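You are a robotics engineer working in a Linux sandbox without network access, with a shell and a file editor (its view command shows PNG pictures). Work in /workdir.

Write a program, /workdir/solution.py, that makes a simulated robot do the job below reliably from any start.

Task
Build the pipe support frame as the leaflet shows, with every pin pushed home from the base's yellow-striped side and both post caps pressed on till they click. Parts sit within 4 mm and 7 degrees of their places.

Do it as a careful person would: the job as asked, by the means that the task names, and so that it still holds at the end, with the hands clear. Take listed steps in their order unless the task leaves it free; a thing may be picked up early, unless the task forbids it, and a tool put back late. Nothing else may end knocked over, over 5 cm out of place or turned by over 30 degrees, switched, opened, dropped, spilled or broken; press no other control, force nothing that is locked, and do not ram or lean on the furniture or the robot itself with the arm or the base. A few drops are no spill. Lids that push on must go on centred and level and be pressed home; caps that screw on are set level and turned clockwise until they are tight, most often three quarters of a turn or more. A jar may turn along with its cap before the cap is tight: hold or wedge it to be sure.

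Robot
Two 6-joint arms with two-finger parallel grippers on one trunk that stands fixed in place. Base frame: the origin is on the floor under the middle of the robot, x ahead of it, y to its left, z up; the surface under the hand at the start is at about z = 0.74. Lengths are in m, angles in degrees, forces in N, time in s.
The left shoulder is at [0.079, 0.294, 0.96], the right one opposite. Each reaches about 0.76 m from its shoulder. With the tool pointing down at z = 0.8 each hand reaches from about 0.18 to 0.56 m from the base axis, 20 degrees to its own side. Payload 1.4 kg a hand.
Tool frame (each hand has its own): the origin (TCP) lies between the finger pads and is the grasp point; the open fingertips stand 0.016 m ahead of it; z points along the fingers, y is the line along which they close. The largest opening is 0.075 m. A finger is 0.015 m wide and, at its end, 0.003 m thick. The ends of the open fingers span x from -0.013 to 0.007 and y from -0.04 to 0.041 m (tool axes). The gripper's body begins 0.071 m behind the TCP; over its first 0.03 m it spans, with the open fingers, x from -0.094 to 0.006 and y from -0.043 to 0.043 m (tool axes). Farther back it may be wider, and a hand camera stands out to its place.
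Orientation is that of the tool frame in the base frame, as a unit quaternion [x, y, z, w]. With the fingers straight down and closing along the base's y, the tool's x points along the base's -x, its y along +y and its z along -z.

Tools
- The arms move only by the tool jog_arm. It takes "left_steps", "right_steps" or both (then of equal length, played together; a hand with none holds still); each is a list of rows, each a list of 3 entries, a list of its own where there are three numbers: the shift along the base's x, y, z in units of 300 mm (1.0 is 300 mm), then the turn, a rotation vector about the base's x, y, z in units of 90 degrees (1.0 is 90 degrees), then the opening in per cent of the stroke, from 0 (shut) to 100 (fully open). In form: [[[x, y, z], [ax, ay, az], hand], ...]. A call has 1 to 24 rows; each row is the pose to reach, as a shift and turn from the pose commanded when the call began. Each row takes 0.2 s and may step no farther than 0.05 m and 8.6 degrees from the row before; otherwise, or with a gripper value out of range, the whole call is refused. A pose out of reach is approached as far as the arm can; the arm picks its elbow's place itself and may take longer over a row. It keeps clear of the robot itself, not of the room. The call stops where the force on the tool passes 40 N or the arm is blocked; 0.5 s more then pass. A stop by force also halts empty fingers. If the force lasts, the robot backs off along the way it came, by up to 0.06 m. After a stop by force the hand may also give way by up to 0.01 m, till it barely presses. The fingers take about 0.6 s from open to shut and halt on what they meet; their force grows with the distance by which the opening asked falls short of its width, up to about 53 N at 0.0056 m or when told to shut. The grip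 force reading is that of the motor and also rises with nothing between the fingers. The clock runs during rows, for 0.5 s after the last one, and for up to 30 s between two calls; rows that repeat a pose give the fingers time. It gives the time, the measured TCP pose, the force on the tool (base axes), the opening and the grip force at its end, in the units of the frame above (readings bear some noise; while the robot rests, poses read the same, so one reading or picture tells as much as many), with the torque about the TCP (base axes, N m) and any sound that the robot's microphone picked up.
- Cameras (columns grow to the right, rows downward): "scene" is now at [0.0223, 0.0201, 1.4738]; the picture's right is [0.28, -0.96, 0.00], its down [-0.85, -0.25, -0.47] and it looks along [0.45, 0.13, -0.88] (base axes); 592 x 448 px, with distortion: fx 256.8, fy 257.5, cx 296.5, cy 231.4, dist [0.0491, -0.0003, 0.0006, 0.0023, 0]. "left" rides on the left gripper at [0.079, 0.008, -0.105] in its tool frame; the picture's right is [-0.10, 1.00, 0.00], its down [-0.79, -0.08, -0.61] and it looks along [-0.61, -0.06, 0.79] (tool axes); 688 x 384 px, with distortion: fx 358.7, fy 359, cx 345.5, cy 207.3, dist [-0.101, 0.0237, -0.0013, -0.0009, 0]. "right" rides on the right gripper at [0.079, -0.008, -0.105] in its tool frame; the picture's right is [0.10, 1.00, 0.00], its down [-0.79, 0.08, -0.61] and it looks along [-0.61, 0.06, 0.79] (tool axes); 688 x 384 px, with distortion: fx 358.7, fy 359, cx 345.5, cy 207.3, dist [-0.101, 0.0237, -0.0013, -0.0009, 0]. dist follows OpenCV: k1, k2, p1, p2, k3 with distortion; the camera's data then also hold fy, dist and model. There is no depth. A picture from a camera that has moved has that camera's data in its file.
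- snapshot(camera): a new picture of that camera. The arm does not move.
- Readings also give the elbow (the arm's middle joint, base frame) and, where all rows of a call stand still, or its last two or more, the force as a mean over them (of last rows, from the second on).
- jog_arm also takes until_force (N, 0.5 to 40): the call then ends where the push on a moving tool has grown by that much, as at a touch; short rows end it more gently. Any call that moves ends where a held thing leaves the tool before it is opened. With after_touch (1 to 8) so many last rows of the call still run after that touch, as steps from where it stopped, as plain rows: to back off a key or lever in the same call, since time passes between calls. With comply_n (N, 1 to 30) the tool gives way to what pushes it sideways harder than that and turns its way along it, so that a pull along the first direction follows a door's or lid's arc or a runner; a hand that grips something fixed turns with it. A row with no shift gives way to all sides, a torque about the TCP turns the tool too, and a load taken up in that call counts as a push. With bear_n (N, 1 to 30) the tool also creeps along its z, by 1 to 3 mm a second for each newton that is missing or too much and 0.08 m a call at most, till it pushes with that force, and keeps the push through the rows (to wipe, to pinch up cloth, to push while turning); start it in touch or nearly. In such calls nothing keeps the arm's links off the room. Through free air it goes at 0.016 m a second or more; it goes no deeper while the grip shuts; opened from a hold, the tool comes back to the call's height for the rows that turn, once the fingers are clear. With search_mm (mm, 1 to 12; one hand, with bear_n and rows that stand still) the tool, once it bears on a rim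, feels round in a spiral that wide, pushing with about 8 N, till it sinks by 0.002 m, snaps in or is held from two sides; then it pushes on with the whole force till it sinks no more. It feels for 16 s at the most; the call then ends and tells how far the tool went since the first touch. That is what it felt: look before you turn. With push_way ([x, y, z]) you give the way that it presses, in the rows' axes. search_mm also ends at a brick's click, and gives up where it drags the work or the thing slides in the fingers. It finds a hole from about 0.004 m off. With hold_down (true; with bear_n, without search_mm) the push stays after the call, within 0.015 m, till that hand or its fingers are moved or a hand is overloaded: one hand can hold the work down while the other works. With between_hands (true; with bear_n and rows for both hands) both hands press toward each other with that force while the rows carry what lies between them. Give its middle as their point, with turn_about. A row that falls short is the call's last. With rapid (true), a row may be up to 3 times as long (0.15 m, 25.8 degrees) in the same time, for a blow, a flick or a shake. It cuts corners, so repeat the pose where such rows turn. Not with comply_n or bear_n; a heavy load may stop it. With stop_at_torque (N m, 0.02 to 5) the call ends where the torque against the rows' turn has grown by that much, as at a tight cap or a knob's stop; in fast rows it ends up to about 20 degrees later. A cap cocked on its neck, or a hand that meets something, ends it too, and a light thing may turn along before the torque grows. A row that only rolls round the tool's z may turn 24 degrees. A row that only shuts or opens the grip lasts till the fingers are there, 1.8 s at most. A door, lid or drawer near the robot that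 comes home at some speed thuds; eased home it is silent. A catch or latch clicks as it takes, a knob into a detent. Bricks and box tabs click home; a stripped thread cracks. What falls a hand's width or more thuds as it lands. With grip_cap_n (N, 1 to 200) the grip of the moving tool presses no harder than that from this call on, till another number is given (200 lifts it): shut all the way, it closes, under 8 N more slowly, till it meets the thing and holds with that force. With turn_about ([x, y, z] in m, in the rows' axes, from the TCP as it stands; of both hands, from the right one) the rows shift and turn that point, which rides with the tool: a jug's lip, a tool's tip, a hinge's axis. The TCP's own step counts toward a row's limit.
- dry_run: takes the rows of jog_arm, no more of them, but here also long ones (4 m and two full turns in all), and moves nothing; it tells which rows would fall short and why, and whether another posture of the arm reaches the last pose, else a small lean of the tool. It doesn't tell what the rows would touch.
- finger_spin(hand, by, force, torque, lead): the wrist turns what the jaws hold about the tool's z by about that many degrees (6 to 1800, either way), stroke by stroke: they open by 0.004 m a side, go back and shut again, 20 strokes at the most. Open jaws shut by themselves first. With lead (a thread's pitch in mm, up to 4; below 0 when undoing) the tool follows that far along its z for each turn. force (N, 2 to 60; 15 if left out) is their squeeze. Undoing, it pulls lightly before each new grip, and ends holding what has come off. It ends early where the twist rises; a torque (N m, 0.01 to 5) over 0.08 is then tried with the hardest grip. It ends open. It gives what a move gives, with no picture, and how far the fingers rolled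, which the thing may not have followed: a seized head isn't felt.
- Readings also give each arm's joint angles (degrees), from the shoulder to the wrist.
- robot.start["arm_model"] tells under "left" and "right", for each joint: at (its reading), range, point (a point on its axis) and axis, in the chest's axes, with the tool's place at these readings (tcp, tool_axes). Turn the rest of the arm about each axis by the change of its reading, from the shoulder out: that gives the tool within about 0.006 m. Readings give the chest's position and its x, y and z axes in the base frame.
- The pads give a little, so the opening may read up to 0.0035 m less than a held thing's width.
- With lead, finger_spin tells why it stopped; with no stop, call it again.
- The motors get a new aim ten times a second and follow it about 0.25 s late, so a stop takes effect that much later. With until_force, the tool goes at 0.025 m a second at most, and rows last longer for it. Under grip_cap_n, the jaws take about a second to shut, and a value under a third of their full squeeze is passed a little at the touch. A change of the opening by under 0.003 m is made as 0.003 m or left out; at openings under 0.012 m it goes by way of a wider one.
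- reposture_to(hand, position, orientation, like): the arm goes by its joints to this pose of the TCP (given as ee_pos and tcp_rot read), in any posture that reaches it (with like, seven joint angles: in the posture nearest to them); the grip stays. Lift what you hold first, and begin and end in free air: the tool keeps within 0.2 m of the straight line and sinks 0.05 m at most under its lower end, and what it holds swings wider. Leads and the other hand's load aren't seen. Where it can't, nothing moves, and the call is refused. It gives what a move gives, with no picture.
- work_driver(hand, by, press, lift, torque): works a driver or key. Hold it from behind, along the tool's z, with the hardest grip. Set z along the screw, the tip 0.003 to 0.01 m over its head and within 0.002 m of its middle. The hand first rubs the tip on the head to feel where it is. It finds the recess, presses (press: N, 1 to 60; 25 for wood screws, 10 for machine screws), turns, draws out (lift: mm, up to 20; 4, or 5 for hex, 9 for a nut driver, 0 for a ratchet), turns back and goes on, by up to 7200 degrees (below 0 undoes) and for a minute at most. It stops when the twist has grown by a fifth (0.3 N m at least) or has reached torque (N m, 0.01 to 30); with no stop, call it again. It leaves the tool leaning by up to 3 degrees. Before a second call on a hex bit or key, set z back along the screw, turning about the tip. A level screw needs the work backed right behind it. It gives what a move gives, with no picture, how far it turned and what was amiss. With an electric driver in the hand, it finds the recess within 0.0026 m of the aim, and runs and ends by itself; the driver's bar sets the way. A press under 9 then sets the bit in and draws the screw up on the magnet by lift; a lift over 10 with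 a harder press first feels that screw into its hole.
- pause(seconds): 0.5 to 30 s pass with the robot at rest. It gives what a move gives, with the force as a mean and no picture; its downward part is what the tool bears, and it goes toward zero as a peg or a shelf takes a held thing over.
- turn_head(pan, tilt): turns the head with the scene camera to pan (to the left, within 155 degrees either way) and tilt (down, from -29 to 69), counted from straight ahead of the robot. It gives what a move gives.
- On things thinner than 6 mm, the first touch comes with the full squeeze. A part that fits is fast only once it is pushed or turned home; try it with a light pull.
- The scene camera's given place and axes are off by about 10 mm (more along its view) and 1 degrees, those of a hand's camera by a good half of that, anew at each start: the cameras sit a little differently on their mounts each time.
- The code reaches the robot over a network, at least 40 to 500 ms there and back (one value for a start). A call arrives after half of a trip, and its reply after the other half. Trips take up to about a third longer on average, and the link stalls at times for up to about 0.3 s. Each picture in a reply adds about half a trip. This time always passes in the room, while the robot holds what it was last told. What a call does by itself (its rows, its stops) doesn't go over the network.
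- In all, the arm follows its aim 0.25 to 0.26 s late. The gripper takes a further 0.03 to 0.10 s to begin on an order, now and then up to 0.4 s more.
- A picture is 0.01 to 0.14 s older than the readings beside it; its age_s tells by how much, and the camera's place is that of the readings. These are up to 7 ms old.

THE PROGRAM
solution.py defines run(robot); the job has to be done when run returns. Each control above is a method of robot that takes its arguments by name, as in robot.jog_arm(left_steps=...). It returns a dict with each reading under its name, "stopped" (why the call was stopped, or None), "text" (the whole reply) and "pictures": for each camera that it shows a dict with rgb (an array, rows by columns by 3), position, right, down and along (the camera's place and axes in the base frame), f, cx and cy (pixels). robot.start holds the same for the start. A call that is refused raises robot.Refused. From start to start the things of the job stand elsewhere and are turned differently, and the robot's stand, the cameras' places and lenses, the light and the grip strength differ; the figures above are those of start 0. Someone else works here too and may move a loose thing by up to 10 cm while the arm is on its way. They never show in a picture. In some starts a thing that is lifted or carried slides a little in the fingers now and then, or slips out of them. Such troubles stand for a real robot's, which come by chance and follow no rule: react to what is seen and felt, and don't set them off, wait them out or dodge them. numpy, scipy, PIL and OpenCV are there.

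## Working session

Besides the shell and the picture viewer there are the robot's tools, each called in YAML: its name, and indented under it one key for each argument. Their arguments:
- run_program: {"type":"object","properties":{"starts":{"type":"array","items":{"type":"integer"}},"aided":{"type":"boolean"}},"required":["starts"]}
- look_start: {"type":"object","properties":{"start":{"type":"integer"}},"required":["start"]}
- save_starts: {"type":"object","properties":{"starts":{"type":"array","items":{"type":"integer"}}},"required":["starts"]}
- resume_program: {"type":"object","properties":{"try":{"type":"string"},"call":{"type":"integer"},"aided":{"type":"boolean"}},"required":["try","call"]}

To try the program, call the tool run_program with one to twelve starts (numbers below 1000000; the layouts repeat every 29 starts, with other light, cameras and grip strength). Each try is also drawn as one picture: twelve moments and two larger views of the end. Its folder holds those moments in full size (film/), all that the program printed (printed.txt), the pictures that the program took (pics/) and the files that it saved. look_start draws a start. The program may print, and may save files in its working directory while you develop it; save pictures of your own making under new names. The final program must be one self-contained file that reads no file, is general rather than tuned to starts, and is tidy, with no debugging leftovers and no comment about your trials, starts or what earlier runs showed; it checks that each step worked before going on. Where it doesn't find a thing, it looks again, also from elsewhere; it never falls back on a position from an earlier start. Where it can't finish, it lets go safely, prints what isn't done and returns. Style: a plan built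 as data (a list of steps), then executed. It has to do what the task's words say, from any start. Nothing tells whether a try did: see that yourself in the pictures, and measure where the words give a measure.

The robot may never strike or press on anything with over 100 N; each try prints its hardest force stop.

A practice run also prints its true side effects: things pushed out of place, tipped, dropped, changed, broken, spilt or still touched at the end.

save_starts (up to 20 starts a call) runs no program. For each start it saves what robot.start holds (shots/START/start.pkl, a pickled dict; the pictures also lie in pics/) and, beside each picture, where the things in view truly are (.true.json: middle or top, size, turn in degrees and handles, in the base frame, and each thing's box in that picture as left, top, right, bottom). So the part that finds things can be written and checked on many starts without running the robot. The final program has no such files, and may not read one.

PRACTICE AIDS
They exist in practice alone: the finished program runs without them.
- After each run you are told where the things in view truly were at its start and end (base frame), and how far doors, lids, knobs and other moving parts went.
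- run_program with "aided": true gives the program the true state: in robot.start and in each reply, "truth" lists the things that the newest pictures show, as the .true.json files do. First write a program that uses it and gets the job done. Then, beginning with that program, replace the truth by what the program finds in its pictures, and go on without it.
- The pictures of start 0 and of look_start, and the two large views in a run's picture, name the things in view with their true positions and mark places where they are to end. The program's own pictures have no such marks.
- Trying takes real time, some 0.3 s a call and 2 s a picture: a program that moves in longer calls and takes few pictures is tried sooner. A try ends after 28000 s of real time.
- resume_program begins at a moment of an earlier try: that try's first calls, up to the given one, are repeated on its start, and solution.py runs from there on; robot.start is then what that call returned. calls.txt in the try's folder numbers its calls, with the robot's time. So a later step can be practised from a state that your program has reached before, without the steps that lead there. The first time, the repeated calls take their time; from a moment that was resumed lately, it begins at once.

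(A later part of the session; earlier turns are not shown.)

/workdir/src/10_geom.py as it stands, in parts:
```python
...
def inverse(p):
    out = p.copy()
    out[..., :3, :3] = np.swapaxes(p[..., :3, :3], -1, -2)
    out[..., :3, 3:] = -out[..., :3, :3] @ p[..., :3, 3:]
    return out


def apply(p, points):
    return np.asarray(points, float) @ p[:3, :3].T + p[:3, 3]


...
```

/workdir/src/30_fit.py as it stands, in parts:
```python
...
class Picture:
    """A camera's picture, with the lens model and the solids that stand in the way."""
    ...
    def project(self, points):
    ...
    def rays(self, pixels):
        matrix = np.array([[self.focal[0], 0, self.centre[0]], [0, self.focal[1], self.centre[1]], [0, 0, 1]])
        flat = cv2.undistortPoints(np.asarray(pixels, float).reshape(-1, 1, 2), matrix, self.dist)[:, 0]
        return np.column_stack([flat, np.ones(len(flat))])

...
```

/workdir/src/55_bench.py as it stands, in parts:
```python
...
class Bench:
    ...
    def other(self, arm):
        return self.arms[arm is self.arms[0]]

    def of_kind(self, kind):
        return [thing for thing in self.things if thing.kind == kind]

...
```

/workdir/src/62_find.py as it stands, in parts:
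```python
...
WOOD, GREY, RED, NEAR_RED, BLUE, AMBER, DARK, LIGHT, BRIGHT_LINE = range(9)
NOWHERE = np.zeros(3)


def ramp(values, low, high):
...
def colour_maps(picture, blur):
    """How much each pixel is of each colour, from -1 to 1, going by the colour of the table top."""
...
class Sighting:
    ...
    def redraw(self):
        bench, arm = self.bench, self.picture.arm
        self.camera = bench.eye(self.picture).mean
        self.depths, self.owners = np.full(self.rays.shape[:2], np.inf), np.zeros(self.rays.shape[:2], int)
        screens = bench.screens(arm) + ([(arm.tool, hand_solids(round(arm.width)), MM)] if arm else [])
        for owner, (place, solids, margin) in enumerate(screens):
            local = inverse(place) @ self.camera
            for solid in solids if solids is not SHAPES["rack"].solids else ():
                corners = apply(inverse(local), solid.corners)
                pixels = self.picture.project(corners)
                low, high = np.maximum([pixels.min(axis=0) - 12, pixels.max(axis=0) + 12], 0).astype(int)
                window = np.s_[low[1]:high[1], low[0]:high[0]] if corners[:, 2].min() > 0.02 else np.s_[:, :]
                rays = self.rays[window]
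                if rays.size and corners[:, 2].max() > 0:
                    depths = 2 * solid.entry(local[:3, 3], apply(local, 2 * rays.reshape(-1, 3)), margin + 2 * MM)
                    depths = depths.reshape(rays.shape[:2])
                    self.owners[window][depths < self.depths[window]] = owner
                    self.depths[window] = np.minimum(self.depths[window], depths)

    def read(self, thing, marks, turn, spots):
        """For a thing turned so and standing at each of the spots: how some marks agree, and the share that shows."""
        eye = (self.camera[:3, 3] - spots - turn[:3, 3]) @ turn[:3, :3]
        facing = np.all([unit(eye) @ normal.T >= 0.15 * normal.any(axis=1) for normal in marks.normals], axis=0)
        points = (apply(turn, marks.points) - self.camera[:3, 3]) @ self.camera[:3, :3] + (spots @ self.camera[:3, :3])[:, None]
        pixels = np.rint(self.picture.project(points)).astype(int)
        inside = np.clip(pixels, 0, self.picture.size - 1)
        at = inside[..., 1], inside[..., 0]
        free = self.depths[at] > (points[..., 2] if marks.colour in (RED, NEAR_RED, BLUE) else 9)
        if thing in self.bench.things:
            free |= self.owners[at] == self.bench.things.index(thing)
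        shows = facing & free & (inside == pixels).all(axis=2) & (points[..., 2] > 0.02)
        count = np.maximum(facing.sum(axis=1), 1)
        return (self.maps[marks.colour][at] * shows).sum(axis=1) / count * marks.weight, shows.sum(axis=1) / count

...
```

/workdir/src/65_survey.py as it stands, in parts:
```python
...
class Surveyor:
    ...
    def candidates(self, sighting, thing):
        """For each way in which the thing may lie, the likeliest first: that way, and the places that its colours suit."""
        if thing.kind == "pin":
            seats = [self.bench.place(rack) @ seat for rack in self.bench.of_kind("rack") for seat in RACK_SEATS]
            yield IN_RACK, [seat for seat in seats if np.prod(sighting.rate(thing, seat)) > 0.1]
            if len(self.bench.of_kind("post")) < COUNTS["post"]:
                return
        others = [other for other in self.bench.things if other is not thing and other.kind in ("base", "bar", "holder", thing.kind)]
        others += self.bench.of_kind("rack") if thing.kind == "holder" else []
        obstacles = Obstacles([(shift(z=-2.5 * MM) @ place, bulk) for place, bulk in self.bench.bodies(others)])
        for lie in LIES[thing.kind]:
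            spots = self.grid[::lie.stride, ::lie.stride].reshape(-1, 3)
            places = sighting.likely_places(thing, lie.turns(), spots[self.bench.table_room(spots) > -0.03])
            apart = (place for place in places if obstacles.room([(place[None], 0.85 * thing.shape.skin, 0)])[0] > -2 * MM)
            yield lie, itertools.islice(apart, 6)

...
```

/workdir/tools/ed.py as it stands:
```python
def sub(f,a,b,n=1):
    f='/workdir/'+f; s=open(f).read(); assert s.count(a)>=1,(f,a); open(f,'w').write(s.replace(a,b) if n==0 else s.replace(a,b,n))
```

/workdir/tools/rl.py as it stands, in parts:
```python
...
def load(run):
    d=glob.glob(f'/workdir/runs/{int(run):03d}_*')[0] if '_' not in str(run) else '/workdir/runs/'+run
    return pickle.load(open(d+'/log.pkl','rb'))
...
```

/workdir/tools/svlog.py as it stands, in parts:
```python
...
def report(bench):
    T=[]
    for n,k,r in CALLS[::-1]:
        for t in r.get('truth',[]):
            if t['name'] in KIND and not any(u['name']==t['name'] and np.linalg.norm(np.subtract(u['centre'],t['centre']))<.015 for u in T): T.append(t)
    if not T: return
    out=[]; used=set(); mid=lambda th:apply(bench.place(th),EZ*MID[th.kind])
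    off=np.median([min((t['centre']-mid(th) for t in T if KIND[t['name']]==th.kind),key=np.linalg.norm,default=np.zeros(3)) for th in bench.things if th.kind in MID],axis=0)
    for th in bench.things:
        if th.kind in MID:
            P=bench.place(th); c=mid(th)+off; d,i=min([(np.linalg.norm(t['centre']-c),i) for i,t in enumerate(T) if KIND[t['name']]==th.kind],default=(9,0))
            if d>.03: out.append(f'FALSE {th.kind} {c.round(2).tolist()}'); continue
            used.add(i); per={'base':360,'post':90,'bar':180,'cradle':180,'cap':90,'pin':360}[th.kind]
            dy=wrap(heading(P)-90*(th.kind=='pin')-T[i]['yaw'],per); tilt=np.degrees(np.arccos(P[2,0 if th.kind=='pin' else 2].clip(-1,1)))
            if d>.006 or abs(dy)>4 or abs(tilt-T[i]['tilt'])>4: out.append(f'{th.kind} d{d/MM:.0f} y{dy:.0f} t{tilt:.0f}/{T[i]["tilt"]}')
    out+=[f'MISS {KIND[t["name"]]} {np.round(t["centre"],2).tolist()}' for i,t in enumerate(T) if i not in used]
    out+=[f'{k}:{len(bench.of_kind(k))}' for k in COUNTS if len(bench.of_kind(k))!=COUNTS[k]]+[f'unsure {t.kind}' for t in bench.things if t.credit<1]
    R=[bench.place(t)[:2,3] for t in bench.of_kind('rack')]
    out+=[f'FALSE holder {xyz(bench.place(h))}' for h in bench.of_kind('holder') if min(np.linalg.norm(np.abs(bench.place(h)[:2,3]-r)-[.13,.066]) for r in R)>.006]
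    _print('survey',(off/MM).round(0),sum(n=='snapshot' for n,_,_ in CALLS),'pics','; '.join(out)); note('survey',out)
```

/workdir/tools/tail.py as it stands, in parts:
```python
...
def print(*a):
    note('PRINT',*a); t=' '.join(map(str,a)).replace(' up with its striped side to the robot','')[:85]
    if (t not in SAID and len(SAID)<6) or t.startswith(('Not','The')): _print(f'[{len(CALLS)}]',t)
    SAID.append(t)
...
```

```bash
cd /workdir; cat tools/ed.py; cat tools/build.sh tools/py tools/svonly.py tools/sv.py; ls runs | tr '\n' ' '; ls /tmp/app_* | tr '\n' ' '; cat src/30_fit.py
```

```text
def sub(f,a,b,n=1):
    f='/workdir/'+f; s=open(f).read(); assert s.count(a)>=1,(f,a); open(f,'w').write(s.replace(a,b) if n==0 else s.replace(a,b,n))
#!/bin/bash
cat /workdir/src/[0-9]*.py "$@" > /workdir/solution.py
#!/bin/bash
export OMP_NUM_THREADS=1 OPENBLAS_NUM_THREADS=1 PYTHONPATH=/workdir/tools:$PYTHONPATH
exec python3 "$@"
_plan=make_plan
def make_plan(b,s): return _plan(b,s)[:3]+[Step('report',lambda:report(b.bench)),Step('park',b.let_go)]
# offline test of the scene survey on logged runs: sv.py RUN [verbose kinds]
from rl import *
import time
KIND={'frame base':'base','frame post':'post','frame crossbar':'bar','frame pin':'pin','pipe cradle':'cradle','post cap':'cap'}
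MID={'pin':0,'base':.0285,'post':.095,'bar':.015,'cradle':.015,'cap':.0115}
class Fake:
    def __init__(s,r): s.start=r; s.r=r
    def turn_head(s,**k): pass
    def snapshot(s,camera): return s.r
def report(bench,T):
    out=[]; T=[t for t in T if t['name'] in KIND]; used=set()
    D=[min((t['centre']-apply(bench.place(th),EZ*MID[th.kind]) for t in T if KIND[t['name']]==th.kind),key=np.linalg.norm,default=np.zeros(3)) for th in bench.things if th.kind in MID]; off=np.median(D,axis=0)
    for th in bench.things:
        if th.kind in MID:
            P=bench.place(th); c=apply(P,EZ*MID[th.kind])+off; C=[(np.linalg.norm(t['centre']-c),i) for i,t in enumerate(T) if KIND[t['name']]==th.kind]
            d,i=min(C,default=(9,0))
            if d>.03: out.append(f'FALSE {th.kind} {c.round(2).tolist()}'); continue
            used.add(i); per={'base':360,'post':90,'bar':180,'cradle':180,'cap':90,'pin':360}[th.kind]
            dy=wrap(heading(P)-90*(th.kind=='pin')-T[i]['yaw'],per); tilt=np.degrees(np.arccos(P[2,0 if th.kind=='pin' else 2].clip(-1,1)))
            if d>.012 or abs(dy)>6 or abs(tilt-T[i]['tilt'])>6: out.append(f'{th.kind} d{d/MM:.0f} y{dy:.0f} t{tilt:.0f}/{T[i]["tilt"]}')
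    out+=[f'MISS {KIND[t["name"]]} {np.round(t["centre"],2).tolist()}' for i,t in enumerate(T) if i not in used]
    out+=[f'{k}:{len(bench.of_kind(k))}' for k in('rack','holder','leaflet') if len(bench.of_kind(k))!=COUNTS[k]]
    R=[bench.place(t)[:2,3] for t in bench.of_kind('rack')]
    for h in bench.of_kind('holder'):
        p=bench.place(h)[:2,3]
        if min(np.linalg.norm(np.abs(p-r)-[.13,.066]) for r in R)>.012: out.append(f'FALSE holder {p.round(2).tolist()}')
    return out
def scene(run,verbose=(),k=-1):
    L=load(run); S=[r for n,kw,r in L['calls'][:30] if n=='snapshot' and kw['camera']=='scene']; r=S[k]
    F=Fake(r); i=[c[2] is r for c in L['calls']].index(True); F.start=[c[2] for c in L['calls'][:i] if 'left_ee_pos' in c[2]][-1]; bench=Bench(F); sv=Surveyor(bench)
    for a in bench.arms: a.parking=a.tool
    sv.note=lambda th,lie,place,f,score,share: th.kind in verbose and print('  ',th.kind,place[:3,3].round(3).tolist(),round(heading(place)),round(np.degrees(np.arccos(place[2,2]))),f'n{f.points} sup {f.support:.2f} sur {f.surprise:.1f} col {score:.2f} share {share:.2f}')
    t0=time.time()
    try: sv.first_look()
    except Setback as e: print(e)
    print(run,f'{time.time()-t0:.0f}s',report(bench,r['truth']))
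    p=bench.lenses['scene']; p.blockers=[]; eye=bench.eye(p).mean
    return bench,draw(p,[(t.shape,inverse(eye)@bench.place(t)) for t in bench.things],scale=3,flip=False,pad=8)
if __name__=='__main__':
    for run in sys.argv[1].split(','):
        bench,im=scene(run,sys.argv[2:])
    cv2.imwrite('/workdir/view/a.png',im)
002_start1 004_start0 005_start8 006_start26 006_start37 006_start8 007_start8 008_start8 009_start26 010_start13 011_start29 012_start42 013_start29 013_start30 013_start33 014_start29 014_start31 014_start36 014_start38 014_start39 014_start40 014_start43 015_start58 015_start68 015_start73 016_start102 016_start61 016_start63 016_start64 016_start66 016_start70 /tmp/app_011_start29.pkl /tmp/app_013_start33.pkl /tmp/app_014_start31.pkl /tmp/app_014_start39.pkl /tmp/app_015_start68.pkl /tmp/app_015_start73.pkl /tmp/app_016_start102.pkl /tmp/app_016_start61.pkl /tmp/app_016_start63.pkl /tmp/app_016_start70.pkl 
# ---------------------------------------------------------------- fitting shapes to pictures

class Picture:
    """A camera's picture, with the lens model and the solids that stand in the way."""

    def __init__(self, data, arm=None):
        self.arm = arm
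        self.rgb = np.ascontiguousarray(data["rgb"])
        self.smooth = cv2.GaussianBlur(self.rgb.astype(np.float32), (0, 0), 0.6)
        self.size = np.array(self.rgb.shape[1::-1])
        self.focal = np.array([data["f"], data.get("fy", data["f"])])
        self.centre = np.array([data["cx"], data["cy"]]) - 0.5
        self.dist = np.array(data.get("dist", np.zeros(5)), float)
        axes = np.column_stack([data["right"], data["down"], data["along"]])
        self.given = pose(data["position"], Rotation.from_matrix(axes).as_matrix())
        self.blockers = []

    def project(self, points):
        depth = np.maximum(points[..., 2], 1e-3)
        x, y = points[..., 0] / depth, points[..., 1] / depth
        k1, k2, p1, p2, k3 = self.dist
        r2 = np.minimum(x * x + y * y, 4.0)
        radial = 1 + r2 * (k1 + r2 * (k2 + r2 * k3))
        return np.stack([x * radial + 2 * p1 * x * y + p2 * (r2 + 2 * x * x),
                         y * radial + 2 * p2 * x * y + p1 * (r2 + 2 * y * y)], axis=-1) * self.focal + self.centre

    def rays(self, pixels):
        matrix = np.array([[self.focal[0], 0, self.centre[0]], [0, self.focal[1], self.centre[1]], [0, 0, 1]])
        flat = cv2.undistortPoints(np.asarray(pixels, float).reshape(-1, 1, 2), matrix, self.dist)[:, 0]
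        return np.column_stack([flat, np.ones(len(flat))])

    def shows(self, points, border=4):
        """Which points (camera axes) lie in the picture with nothing known in front of them."""
        pixels = self.project(points)
        keep = (points[:, 2] > 0.02) & (pixels > border).all(1) & (pixels < self.size - 1 - border).all(1)
        for place, solids, margin in self.blockers:
            back = inverse(place)
            local = apply(back, points)
            for solid in solids:
                keep[keep] = ~solid.hides(back[:3, 3], local[keep], margin)
        return keep

    def sample(self, pixels, image=None):
        image = self.smooth if image is None else image
        pixels = pixels.astype(np.float32)
        return cv2.remap(image, pixels[..., 0], pixels[..., 1], cv2.INTER_LINEAR, borderMode=cv2.BORDER_REPLICATE)


class Outline:
    """The edges of a shape as they would show in a picture with the shape at `place` (camera axes)."""

    def __init__(self, picture, shape, place):
        at, tangent, out, cue, trust, edge = shape.seen_from(inverse(place)[:3, 3])
        keep = picture.shows(apply(place, at))
        self.share = keep.mean() if len(keep) else 0.0
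        self.picture, self.place = picture, place
        self.at, self.cue, self.trust, self.edge = at[keep], cue[keep], trust[keep], edge[keep]
        self.pixels = self.pixels_at(place)
        along = unit(picture.project(apply(place, self.at + 1e-4 * tangent[keep])) - self.pixels)
        self.normal = along[:, ::-1] * [1, -1]
        outward = picture.project(apply(place, self.at + 1e-4 * out[keep])) - self.pixels
        self.normal *= np.where((outward * self.normal).sum(1) < 0, -1, 1)[:, None]
        self.flaw = 0.25 ** 2 + (0.15 * MM * picture.focal[0] / apply(place, self.at)[:, 2]) ** 2
        self.weight = self.trust / (0.5 ** 2 + self.flaw * np.bincount(self.edge)[self.edge] / 2)

    def pixels_at(self, place):
        return self.picture.project(apply(place, self.at))

    def offsets(self, place):
        """How far each point moves along its normal, in pixels, if the shape stands at place."""
        return ((self.pixels_at(place) - self.pixels) * self.normal).sum(1)

    def jacobian(self):
        return np.column_stack([self.offsets(nudge(self.place, 1e-5 * e)) for e in np.eye(6)]) / 1e-5

    def profiles(self, reach):
        """Edge strength (about 1 for a plain edge) along each point's normal, every half pixel."""
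        steps = np.arange(-reach - 0.5, reach + 1, 0.5)
        line = self.pixels[:, None] + steps[None, :, None] * self.normal[:, None]
        along = self.normal[:, None, ::-1] * [1, -1]
        before, middle, after = (self.picture.sample(line + k * along) for k in (-1.5, 0, 1.5))
        colour = (before + middle + after) / 3
        inward = colour[:, :-2] - colour[:, 2:]
        cued = np.maximum((inward * CUES[self.cue][:, None]).sum(2), 0)
        slope = np.where(self.cue[:, None] == ANY, np.linalg.norm(inward, axis=2), cued)
        askew = np.linalg.norm(after - before, axis=2)[:, 1:-1] / 3
        straight = slope ** 2 / (slope ** 2 + 2 * askew ** 2 + 1e-6)
        scale = 3.0 + 0.05 * colour[:, 1:-1].mean(2)
        return steps[1:-1], slope, slope * straight / scale

    def candidates(self, reach, count=4):
        """The strongest edges across each point: their offsets in pixels and their merits in 0..1."""
        steps, slope, strength = self.profiles(reach)
        low, mid, high = slope[:, :-2], slope[:, 1:-1], slope[:, 2:]
        peaks = np.where((mid >= low) & (mid > high), strength[:, 1:-1], 0)
        where = steps[1:-1] + 0.25 * (high - low) / np.maximum(2 * mid - low - high, 1e-6)
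        best = np.argsort(-peaks, axis=1)[:, :count]
        peaks = np.take_along_axis(peaks, best, 1)
        merit = peaks ** 2 / (peaks ** 2 + 0.6 ** 2) * (peaks / (peaks[:, :1] + 1e-6)) ** 0.25
        return np.where(peaks > 0, np.take_along_axis(where, best, 1), 1e3), merit


@dataclass
class Fit:
    """A fitted pose, what the picture says about it (info, pull), and the share of its edges that show."""
    place: np.ndarray
    info: np.ndarray = field(default_factory=lambda: np.zeros((6, 6)))
    pull: np.ndarray = field(default_factory=lambda: np.zeros(6))
    support: float = 0.0
    points: int = 0
    surprise: float = 0.0

    @property
    def worth(self):
        return self.support - 0.004 * self.surprise


def settle(picture, shape, start, prior, cov, reaches=(6, 3, 2.5)):
    """Draws a shape's edges onto the picture's, from `start`, against a prior belief (prior, cov).

    Blur and glare make outlines swell or shrink, so a seventh unknown stands for that.
    """
    place = start
    for reach in reaches:
        outline = Outline(picture, shape, place)
        if len(outline.at) < 8:
            return Fit(start)
        found, merit = outline.candidates(reach)
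        jacobian = np.column_stack([outline.jacobian(), outline.trust == 1])
        stiffness = np.linalg.inv(block_diag(cov, outline.flaw.mean()))
        back, step = np.r_[step_between(place, prior), 0], np.zeros(7)
        leeway = np.minimum((jacobian[:, :6] @ cov * jacobian[:, :6]).sum(1, keepdims=True), reach ** 2 / 4 - 1)
        for part in (1, 0.5, 0.25, 0.1, 0, 0):
            match = merit * np.exp(-0.5 * (found - (jacobian @ step)[:, None]) ** 2 / (0.8 ** 2 + part * leeway))
            share = match / (match.sum(1, keepdims=True) + 0.15)
            info = (jacobian.T * (outline.weight * share.sum(1))) @ jacobian
            pull = jacobian.T @ (outline.weight * (share * np.where(share > 0, found, 0)).sum(1))
            step = np.linalg.solve(info + stiffness, pull + stiffness @ back)
        place = nudge(place, step[:6])
    hits = (merit * np.exp(-0.5 * (found - (jacobian @ step)[:, None]) ** 2)).max(1)
    off = step_between(prior, place)
    swell = info[:6, 6] / (info[6, 6] + stiffness[6, 6])
    info, pull = info[:6, :6] - np.outer(swell, info[6, :6]), pull[:6] - swell * pull[6]
    return Fit(place, info, pull - info @ step[:6], np.average(hits, weights=outline.trust), len(hits),
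               off @ stiffness[:6, :6] @ off)


def fit(picture, shape, prior, cov, tries=3):
    """Finds a shape near where it is believed to be (camera axes), anywhere within that belief."""
    outline = Outline(picture, shape, prior)
    if len(outline.at) < 8:
        return Fit(prior)
    root = np.linalg.cholesky(cov)
    moves = outline.jacobian() @ root
    _, sizes, ways = np.linalg.svd(moves / np.sqrt(len(moves)), full_matrices=False)
    if sizes[0] < 1.2:
        return settle(picture, shape, prior, prior, cov)
    reach = int(np.clip(3.5 * np.linalg.norm(moves, axis=1).max(), 6, 70))
    steps, _, strength = outline.profiles(reach)
    merit = (strength ** 2 / (strength ** 2 + 1.0)).astype(np.float32)
    rng = np.random.default_rng(0)
    draws = np.vstack([np.zeros(6), rng.normal(size=(2500, 6)) * 1.3 * np.minimum(sizes / 2, 1)]) @ ways
    rows = np.arange(len(moves))
    for blur in np.geomspace(max(sizes[0] / 3, 1.0), 1.0, 4):
        soft = cv2.GaussianBlur(cv2.dilate(merit, np.ones((1, 2 * int(blur) + 1))), (0, 1), 2 * blur)
        index = np.clip(np.rint((draws @ moves.T - steps[0]) * 2).astype(int), 0, len(steps) - 1)
        score = soft[rows, index] @ outline.trust / outline.trust.sum() - 0.003 * (draws ** 2).sum(1)
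        kept = []
        for i in np.argsort(-score)[:400]:
            if all(np.linalg.norm(ways @ (draws[i] - other) * sizes) > 1.5 * blur for other in kept):
                kept.append(draws[i])
                if len(kept) == 10:
                    break
        jitter = rng.normal(size=(120, 6)) * np.minimum(0.7 * blur / sizes, 0.6) @ ways
        draws = (np.array(kept)[:, None] + np.vstack([np.zeros(6), jitter])).reshape(-1, 6)
    fits = [settle(picture, shape, nudge(prior, root @ draw), prior, cov) for draw in kept[:tries]]
    return max(fits, key=lambda f: f.worth)
```

```bash
cd /workdir; cat > /tmp/e.py <<'EOF'
from ed import sub
sub('src/62_find.py','NOWHERE = np.zeros(3)\n','NOWHERE = np.zeros(3)\nWEARERS = {RED: ("pin", "post"), NEAR_RED: ("pin", "post"), BLUE: ("cradle",)}\n')
sub('src/62_find.py','np.zeros(self.rays.shape[:2], int)','np.full(self.rays.shape[:2], -1)')
sub('src/62_find.py','''        free = self.depths[at] > (points[..., 2] if marks.colour in (RED, NEAR_RED, BLUE) else 9)
''','''        free = self.depths[at] > (points[..., 2] if marks.colour in WEARERS else 9)
        free &= ~np.isin(self.owners[at], [i for i, other in enumerate(self.bench.things) if other.kind in WEARERS.get(marks.colour, ())])
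''')
sub('src/65_survey.py','''        others += self.bench.of_kind("rack") if thing.kind == "holder" else []
''','''        others += self.bench.of_kind({"holder": "rack", "post": "pin"}.get(thing.kind))
''')
EOF
tools/py /tmp/e.py
cat > /tmp/st.py <<'EOF'
import glob,pickle,numpy as np
A=[a for f in glob.glob('/tmp/app_*.pkl') for a in pickle.load(open(f,'rb')) if 'd' in a]
for k in('post','bar','base','cradle','cap','pin'):
  for hand in(0,1):
    for lie in(-1,0,1,2):
      S=[a for a in A if a['kind']==k and a['hand']==hand and a['lie']==lie and a['share']>.4 and a['col']>.3 and a['n']>40]
      T=[a for a in S if a['d']<(.02 if not hand else .014)]; F=[a for a in S if a['d']>.03]
      q=lambda S,key,p:np.percentile([a[key] for a in S],p).round(2).tolist() if S else '-'
      if S: print(k,hand,lie,'T',len(T),q(T,'sup',[10,50,90]),q(T,'col',[10,50]),'F',len(F),q(F,'sup',[50,90,100]),q(F,'col',[50,100]))
EOF
sed -i "s/+\[f'unsure {t.kind}' for t in bench.things if t.credit<1\]/+([f'unsure {u}'] if 0<len(u:=[t.kind for t in bench.things if t.credit<1])<6 else [])/" tools/svlog.py
(tools/py tools/rp.py 016_start63,015_start68,014_start39,016_start102 > /tmp/o1.txt 2>&1 &  tools/py tools/rp.py 015_start73,016_start61,016_start70,016_start64 > /tmp/o2.txt 2>&1; wait); cat /tmp/o1.txt /tmp/o2.txt | cut -c1-300; tools/py /tmp/st.py
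```

```text
016_start63 scene survey [11.  2.  0.] 1 pics pin d7 y-1 t90/90; pin d8 y-1 t90/90; pin d9 y-1 t90/90; post d7 y-10 t0/0; bar d10 y-0 t0/0; cradle d9 y2 t0/0; cradle d9 y-1 t0/0; cap d7 y-2 t0/0; cap d6 y-1 t0/0; MISS post [0.25, -0.05, 0.84]; post:1
   end 69s survey [ 8.  2. -1.] 31 pics cradle d6 y-1 t0/0
015_start68 scene survey [-15.   5.   0.] 1 pics pin d12 y0 t90/90; pin d10 y0 t90/90; pin d11 y0 t90/90; base d7 y1 t0/0; FALSE post [0.69, 0.21, 0.73]; bar d10 y-0 t0/0; bar d8 y2 t0/0; cradle d7 y1 t0/0; cradle d15 y4 t0/0; FALSE cap [0.17, -0.49, 0.76]; MISS post [0.63, 0.18, 0.8]; MISS cap [0.5
   end 70s survey [-5.  1. -0.] 26 pics FALSE post [0.7, 0.21, 0.73]; FALSE cap [0.18, 0.14, 0.75]; MISS post [0.63, 0.18, 0.8]; MISS cap [0.59, 0.42, 0.75]; unsure ['post']
014_start39 scene survey [-4.  8. -0.] 1 pics post d15 y24 t119/59; cap d8 y0 t0/0
   end 97s survey [ 2.  7. -1.] 14 pics post d14 y24 t119/59; FALSE bar [0.18, 0.13, 0.76]; bar:3
016_start102 scene survey [11.  3.  0.] 1 pics post d7 y-6 t0/0; bar d6 y1 t0/0; cap d4 y5 t0/0; MISS post [0.38, 0.31, 0.76]; MISS pin [0.31, 0.28, 0.76]; post:1; pin:5
   end 83s survey [ 6. -2. -0.] 25 pics cap d2 y6 t0/0; post d4 y-18 t89/90; unsure ['cap']
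015_start73 scene survey [ 3. -2. -0.] 1 pics post d12 y-43 t87/90; cradle d6 y1 t0/0; cap d6 y-1 t0/0
   end 68s survey [ 4. -0. -0.] 26 pics post d3 y16 t90/90; unsure ['bar']
016_start61 scene survey [ 6. -4.  0.] 1 pics pin d10 y1 t90/90; pin d12 y1 t90/90; pin d7 y-1 t90/90; pin d6 y-0 t90/90; pin d9 y1 t90/90; pin d8 y0 t90/90; post d14 y2 t0/0; bar d8 y2 t0/0; bar d13 y0 t0/0; cradle d12 y0 t0/0; cradle d11 y2 t0/0; cap d8 y2 t0/0
   end 46s survey [ 6.  3. -0.] 24 pics 
016_start70 scene survey [ 2. -2.  0.] 1 pics post d5 y-8 t0/0; post d3 y-9 t0/0; cap d4 y7 t0/0
   end 57s survey [-2. -2. -0.] 21 pics 
016_start64 scene survey [ 1. -2. -0.] 1 pics pin d7 y-0 t90/90; post d5 y13 t0/0; cradle d7 y2 t0/0
   end 48s survey [ 4.  0. -0.] 21 pics 
post 0 0 T 67 [0.54, 0.67, 0.79] [0.46, 0.64] F 3 [0.55, 0.56, 0.56] [0.41, 0.41]
post 0 1 T 3 [0.84, 0.85, 0.85] [0.39, 0.41] F 8 [0.45, 0.68, 0.77] [0.4, 0.8]
post 1 0 T 75 [0.55, 0.76, 0.84] [0.64, 0.86] F 17 [0.16, 0.33, 0.34] [0.67, 0.73]
post 1 1 T 6 [0.65, 0.81, 0.86] [0.82, 0.89] F 23 [0.27, 0.36, 0.47] [0.51, 0.68]
bar 0 0 T 96 [0.7, 0.78, 0.8] [0.88, 0.94] F 15 [0.28, 0.42, 0.47] [0.57, 0.62]
bar 0 1 T 0 - - F 4 [0.26, 0.27, 0.27] [0.61, 0.61]
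bar 1 0 T 75 [0.73, 0.79, 0.83] [0.82, 0.95] F 30 [0.23, 0.35, 0.58] [0.56, 0.86]
bar 1 1 T 0 - - F 11 [0.48, 0.59, 0.6] [0.91, 0.93]
base 0 0 T 66 [0.65, 0.73, 0.82] [0.89, 0.96] F 0 - -
base 1 0 T 62 [0.75, 0.8, 0.86] [0.61, 0.81] F 14 [0.16, 0.3, 0.49] [0.49, 0.8]
cradle 0 0 T 124 [0.61, 0.77, 0.83] [0.93, 1.0] F 0 - -
cradle 1 0 T 94 [0.29, 0.72, 0.9] [0.97, 1.0] F 1 [0.39, 0.39, 0.39] [0.83, 0.83]
cap 0 0 T 94 [0.83, 0.92, 0.94] [0.57, 0.74] F 33 [0.35, 0.48, 0.5] [0.39, 0.53]
cap 0 1 T 0 - - F 5 [0.22, 0.39, 0.46] [0.36, 0.45]
cap 0 2 T 0 - - F 5 [0.34, 0.59, 0.72] [0.42, 0.58]
cap 1 0 T 87 [0.39, 0.79, 0.92] [0.68, 0.83] F 73 [0.21, 0.36, 0.42] [0.5, 0.86]
cap 1 1 T 0 - - F 59 [0.23, 0.33, 0.47] [0.48, 0.86]
cap 1 2 T 0 - - F 52 [0.19, 0.36, 0.73] [0.5, 0.99]
pin 0 -1 T 215 [0.78, 0.81, 0.84] [0.95, 0.98] F 0 - -
pin 0 0 T 5 [0.81, 0.84, 0.85] [0.99, 0.99] F 0 - -
pin 1 -1 T 59 [0.65, 0.74, 0.79] [0.88, 0.98] F 0 - -
pin 1 0 T 15 [0.65, 0.73, 0.76] [0.98, 0.99] F 0 - -
```

```bash
cd /workdir; grep -E ' (post|leaflet) ' /tmp/notes_015_start68.txt | cut -c1-220 | head -12; echo; grep -E ' (post|leaflet) ' /tmp/notes_014_start39.txt | cut -c1-220 | head -8;  grep -E ' (bar) ' /tmp/notes_014_start39.txt | cut -c1-220 | tail -3; cat > /tmp/v.py <<'EOF'
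from rl import *
ims=[]
for run in ('015_start68','014_start39'):
    L=load(run); S=[r for n,kw,r in L['calls'][:30] if n=='snapshot' and kw['camera']=='scene']; r=S[-1]
    im=r['pictures']['scene']['rgb']; ims.append(cv2.resize(im[60:200,130:330],None,fx=3,fy=3,interpolation=cv2.INTER_CUBIC))
    print([ (t['name'],t['centre'],t['yaw'],t['tilt']) for t in r['truth'] if 'post' in t['name'] or 'leaf' in t['name']])
cv2.imwrite('/workdir/view/a.png',np.hstack(ims)[...,::-1])
EOF
tools/py /tmp/v.py
```

```text
[1]   search 1 leaflet new FOUND c1 [0.656, 0.032, 0.74] y-9 t20 n240 sup 0.79 sur 10 col 0.63 sh 1.00 ok | [0.648, 0.024, 0.74] y-12 t20 n240 sup 0.81 sur 9 col 0.56 sh 1.00 ok
[1]   search 1 post new FOUND c0 [0.38, -0.248, 0.74] y13 t0 n449 sup 0.68 sur 3 col 0.76 sh 1.00 ok | [0.38, -0.248, 0.74] y78 t0 n449 sup 0.68 sur 3 col 0.77 sh 1.00 ok
[1]   search 1 post new FOUND c0 [0.779, 0.207, 0.755] y-176 t90 n148 sup 0.77 sur 44 col 0.80 sh 0.50 ok | [0.671, 0.205, 0.751] y-176 t45 n154 sup 0.84 sur 6 col -0.11 sh 0.79 no
[1] survey ['pin d12 y0 t90/90', 'pin d10 y0 t90/90', 'pin d11 y0 t90/90', 'base d7 y1 t0/0', 'FALSE post [0.69, 0.21, 0.73]', 'bar d10 y-0 t0/0', 'bar d8 y2 t0/0', 'cradle d7 y1 t0/0', 'cradle d15 y4 t0/0', 'FALSE cap [
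[13]   search 13 post old FOUND c1 [0.368, -0.244, 0.74] y13 t0 n425 sup 0.64 sur 5 col 0.77 sh 0.96 ok | [0.364, -0.252, 0.74] y78 t0 n426 sup 0.64 sur 6 col 0.77 sh 0.96 ok
[14]    fit 14 right post  n410 sup 0.67 sur 4.1 [ 0.2 -0.3  0.6 -0.1 -0.2 -0.2]
[18]    fit 18 right post  n188 sup 0.74 sur 2.7 [ 0.   0.9 -0.2  0.1  0.  -0.1]
[22]    fit 22 right post  n44 sup 0.87 sur 7.4 [ 0.8 -0.7 -0.1  0.1  0.1 -0. ]
[24]    fit 24 left post  n293 sup 0.87 sur 1.5 [-0.3  0.   0.4 -0.1 -0.   0. ]
[26] survey ['FALSE post [0.7, 0.21, 0.73]', 'FALSE cap [0.18, 0.14, 0.75]', 'MISS post [0.63, 0.18, 0.8]', 'MISS cap [0.59, 0.42, 0.75]', "unsure ['post']"]

[1]   search 1 leaflet new FOUND c1 [0.64, 0.016, 0.74] y-12 t20 n240 sup 0.80 sur 7 col 0.55 sh 1.00 ok | [0.64, 0.008, 0.74] y-9 t20 n240 sup 0.81 sur 9 col 0.54 sh 1.00 ok
[1]   search 1 post new FOUND c0 [0.364, -0.256, 0.74] y78 t0 n394 sup 0.76 sur 2 col 0.86 sh 0.99 ok | [0.364, -0.256, 0.74] y0 t0 n428 sup 0.75 sur 1 col 0.86 sh 0.99 ok
[1]   search 1 post new FOUND c0 [0.732, 0.155, 0.848] y-12 t120 n235 sup 0.84 sur 10 col 0.77 sh 0.88 ok | [0.659, 0.161, 0.751] y24 t45 n89 sup 0.62 sur 3 col 0.80 sh 0.00 no
[14]   search 14 post old none [0.377, -0.628, 0.754] y88 t75 n154 sup 0.36 sur 4 col 0.68 sh 1.00 no | [0.316, -0.476, 0.74] y39 t0 n323 sup 0.18 sur 19 col 0.67 sh 0.71 no
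[14]   review post [0.364, -0.258, 0.74] 0 -> -1 [0.23 0.85]
[14]   search 14 post new none [0.316, -0.476, 0.74] y39 t0 n323 sup 0.18 sur 19 col 0.70 sh 0.69 no | [0.308, -0.476, 0.74] y26 t0 n281 sup 0.14 sur 12 col 0.70 sh 0.60 no
[12]   search 12 bar new FOUND c0 [0.161, 0.119, 0.76] y92 t90 n117 sup 0.59 sur 21 col 0.91 sh 0.64 ok | [0.161, 0.107, 0.76] y92 t90 n116 sup 0.58 sur 35 col 0.91 sh 0.64 ok
[13]    fit 13 right bar  n31 sup 0.42 sur 11.5 [-8.  -0.5  4.6 -0.   3.5 -0. ]
[14] survey ['post d14 y24 t119/59', 'FALSE bar [0.18, 0.13, 0.76]', 'bar:3']
[('frame post', [0.634, 0.18, 0.799], -11.0, 59), ('frame post', [0.363, -0.248, 0.835], -86.0, 0), ('post cap', [0.588, 0.42, 0.751], -31.0, 0), ('post cap', [0.625, -0.465, 0.751], -134.0, 0)]
[('frame post', [0.634, 0.18, 0.799], -11.0, 59), ('frame post', [0.363, -0.248, 0.835], -86.0, 0), ('post cap', [0.588, 0.42, 0.751], -31.0, 0), ('post cap', [0.625, -0.465, 0.751], -134.0, 0)]
```

View /workdir/view/a.png

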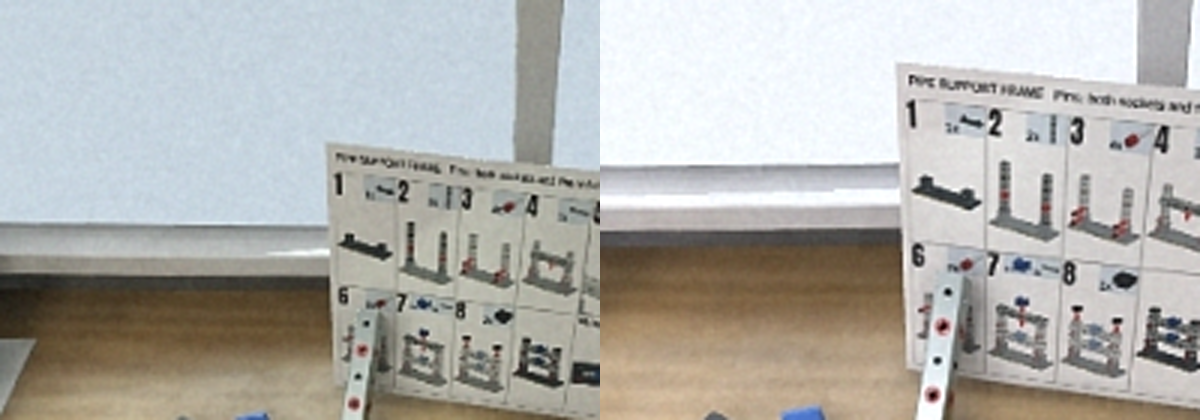

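```bash
cd /workdir; cat > /tmp/v.py <<'EOF'
import pickle,numpy as np
for run in ('015_start68','014_start39'):
    for a in pickle.load(open(f'/tmp/app_{run}.pkl','rb')):
        if a['kind']=='post' and a['lie']==1 and a['pic']==1:
            P=a['place']; print(P[:3,3].round(3),P[:3,2].round(2),'d',round(a['d'],3),'n',a['n'],*[f'{k} {a[k]:.2f}' for k in('sup','sur','col','share')])
    print()
EOF
tools/py /tmp/v.py; sed -n 1,200p src/25_parts.py | grep -n -A22 'def post_shape\|"post"' | head -70; grep -n -B1 -A12 '^RESTS' src/60_grips.py
```

```text
[0.803 0.202 0.766] [-0.92  0.09 -0.39] d 0.112 n 148 sup 0.77 sur 43.94 col 0.80 share 0.50
[0.775 0.221 0.763] [-1.   -0.1  -0.01] d 0.067 n 243 sup 0.58 sur 23.49 col 0.21 share 0.50
[0.558 0.194 0.765] [ 0.88 -0.12  0.46] d 0.013 n 282 sup 0.77 sur 30.60 col 0.16 share 0.81
[0.62  0.153 0.861] [ 0.71  0.4  -0.58] d 0.055 n 100 sup 0.54 sur 4.34 col -0.40 share 0.50
[0.678 0.197 0.764] [-0.92 -0.22  0.31] d 0.044 n 267 sup 0.51 sur 17.79 col -0.35 share 0.92
[0.674 0.205 0.745] [-0.49 -0.25  0.83] d 0.026 n 154 sup 0.84 sur 5.61 col -0.11 share 0.79

[0.725 0.161 0.855] [-0.86  0.16 -0.49] d 0.014 n 235 sup 0.84 sur 10.09 col 0.77 share 0.88
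[0.77  0.194 0.755] [-0.99 -0.04  0.14] d 0.053 n 151 sup 0.59 sur 7.87 col 0.03 share 0.50
[0.66  0.162 0.746] [0.78 0.29 0.55] d 0.101 n 89 sup 0.62 sur 2.99 col 0.80 share 0.00
[0.798 0.23  0.78 ] [-0.95 -0.28  0.16] d 0.077 n 189 sup 0.52 sur 10.48 col -0.14 share 0.50
[0.799 0.209 0.76 ] [-0.95 -0.17  0.26] d 0.077 n 156 sup 0.53 sur 13.92 col -0.26 share 0.47
[0.646 0.146 0.802] [ 0.92  0.08 -0.38] d 0.108 n 46 sup 0.61 sur 13.23 col 0.85 share 0.00

46:def post_shape():
47-    """Origin under the foot."""
48-    s = Shape(3.5, square(0, POST_HALF, 0, POST_LENGTH))
49-    s.tube((0, 0), POST_HALF, 12.5, 3, POST_LENGTH)
50-    s.uprights((0, 0), POST_HALF, 6, POST_LENGTH, radius=1.5)
51-    s.frame((0, 0), POST_HALF, POST_LENGTH, 1)
52-    s.frame((0, 0), 12.5, POST_LENGTH, 1, -1)
53-    s.frame((0, 0), POST_HALF, 6, 1, cue=DARKER, kind=s.DECAL)
54-    for way, z in itertools.product((EX, -EX, EY, -EY), POST_HOLES):
55-        s.circle(way * POST_HALF + z * EZ, way, HOLE)
56-        if z in RINGED_HOLES:
57-            s.circle(way * POST_HALF + z * EZ, way, 8.35, REDDER)
58-    return s
59-
60-
61-def bar_shape():
62-    """Origin under the middle, x along the bar."""
63-    s = Shape(3.5, ((-80, 80), (-15, 15), (0, BAR_HEIGHT)), *[square(x, 20, 0, BAR_HEIGHT) for x in (-POST_X, POST_X)])
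64-    s.solids.append(box((-80, 80), (-15, 15), (0, BAR_HEIGHT)))
65-    for x in (-POST_X, POST_X):
66-        s.tube((x, 0), 20, 16.2, 0, BAR_HEIGHT)
67-        s.frame((x, 0), 20, BAR_HEIGHT, 1)
68-        s.frame((x, 0), 16.2, BAR_HEIGHT, 1, -1)
--
167:SHAPES = {"base": base_shape(), "post": post_shape(), "bar": bar_shape(), "pin": pin_shape(),
168-          "cradle": cradle_shape(), "cap": cap_shape(), "rack": rack_shape(), "holder": holder_shape(),
169-          "leaflet": leaflet_shape()}
170-FULL_RACK = rack_shape(RACK_SEATS)
48-# How each kind can lie on the table; the first is the one from which it is built in.
49:RESTS = {
50-    "post": [np.eye(4), shift(-0.095, 0, 0.015) @ spin(EY, 90)],
51-    "bar": [np.eye(4), shift(0, 0.015, 0.02) @ spin(EX, 90)],
52-    "pin": [shift(z=0.0069) @ spin(EY, 5.6)],
53-    "cradle": [np.eye(4), shift(z=0.03) @ spin(EX, 180), shift(0, 0.015, 0.0195) @ spin(EX, 90),
54-               shift(-0.015, 0, 0.022) @ spin(EY, 90)],
55-    "cap": [np.eye(4), shift(z=0.023) @ spin(EX, 180), shift(-0.012, 0, 0.018) @ spin(EY, 90)],
56-}
57-
58-
59-@dataclass(eq=False)
60-class Slot:
61-    """A part's place in the base's axes. It slides in by `travel` (m) along `way`, led by the parts in `led_by`."""
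```

```bash
cd /workdir; cat > /tmp/v.py <<'EOF'
from rl import *
import sv
ims=[]
for run,P in (('016_start63',(0.25,-0.05,.84)),('016_start102',(0.38,0.31,.76))):
    L=load(run); S=[r for n,kw,r in L['calls'][:30] if n=='snapshot' and kw['camera']=='scene']; r=S[0]
    p=Picture(r['pictures']['scene']); u,v=p.project(apply(inverse(p.given),np.array(P))).astype(int)
    im=r['pictures']['scene']['rgb']; w=np.s_[v-45:v+45,u-50:u+50]; m=colour_maps(p,.7)
    ims.append(np.hstack([cv2.resize(x,None,fx=4,fy=4,interpolation=cv2.INTER_CUBIC) for x in (im[w],np.dstack([(m[k][w]*127+127).astype(np.uint8) for k in(RED,GREY,WOOD)]))]))
    print([ (t['name'],t['centre'],t['yaw'],t['tilt']) for t in r['truth'] if 'frame post' in t['name'] or 'leaf' in t['name']])
cv2.imwrite('/workdir/view/a.png',np.vstack(ims)[...,::-1])
EOF
tools/py /tmp/v.py;  grep -E '^\[1\].* (post) ' /tmp/notes_016_start63.txt /tmp/notes_016_start102.txt| cut -c1-220 | head -8
```

```text
[('frame post', [0.253, -0.049, 0.835], 22.0, 0), ('frame post', [0.51, -0.056, 0.835], -84.0, 0)]
[('frame post', [0.379, 0.313, 0.761], 61.0, 90), ('frame post', [0.631, -0.363, 0.835], 179.0, 0)]
/tmp/notes_016_start63.txt:[1]   search 1 post new FOUND c0 [0.5, -0.064, 0.74] y0 t0 n267 sup 0.77 sur 5 col 0.85 sh 0.81 ok | [0.5, -0.068, 0.74] y78 t0 n267 sup 0.77 sur 6 col 0.85 sh 0.81 ok
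/tmp/notes_016_start63.txt:[1]   search 1 post new none [0.302, 0.35, 0.751] y-120 t45 n48 sup 0.51 sur 9 col 0.23 sh 0.39 no | [0.287, 0.206, 0.755] y72 t90 n222 sup 0.44 sur 11 col -0.21 sh 0.89 no
/tmp/notes_016_start63.txt:[1] survey ['pin d7 y-1 t90/90', 'pin d8 y-1 t90/90', 'pin d9 y-1 t90/90', 'post d7 y-10 t0/0', 'bar d10 y-0 t0/0', 'cradle d9 y2 t0/0', 'cradle d9 y-1 t0/0', 'cap d7 y-2 t0/0', 'cap d6 y-1 t0/
/tmp/notes_016_start102.txt:[1]   search 1 post new FOUND c0 [0.624, -0.376, 0.74] y52 t0 n336 sup 0.69 sur 20 col 0.68 sh 1.00 ok | [0.624, -0.368, 0.74] y78 t0 n449 sup 0.63 sur 5 col 0.66 sh 1.00 ok
/tmp/notes_016_start102.txt:[1]   search 1 post new none [0.333, 0.303, 0.753] y-152 t60 n269 sup 0.43 sur 9 col 0.20 sh 0.94 no | [0.299, 0.276, 0.751] y-152 t45 n224 sup 0.44 sur 4 col 0.06 sh 0.94 no
/tmp/notes_016_start102.txt:[1] survey ['post d7 y-6 t0/0', 'bar d6 y1 t0/0', 'cap d4 y5 t0/0', 'MISS post [0.38, 0.31, 0.76]', 'MISS pin [0.31, 0.28, 0.76]', 'post:1', 'pin:5']
```

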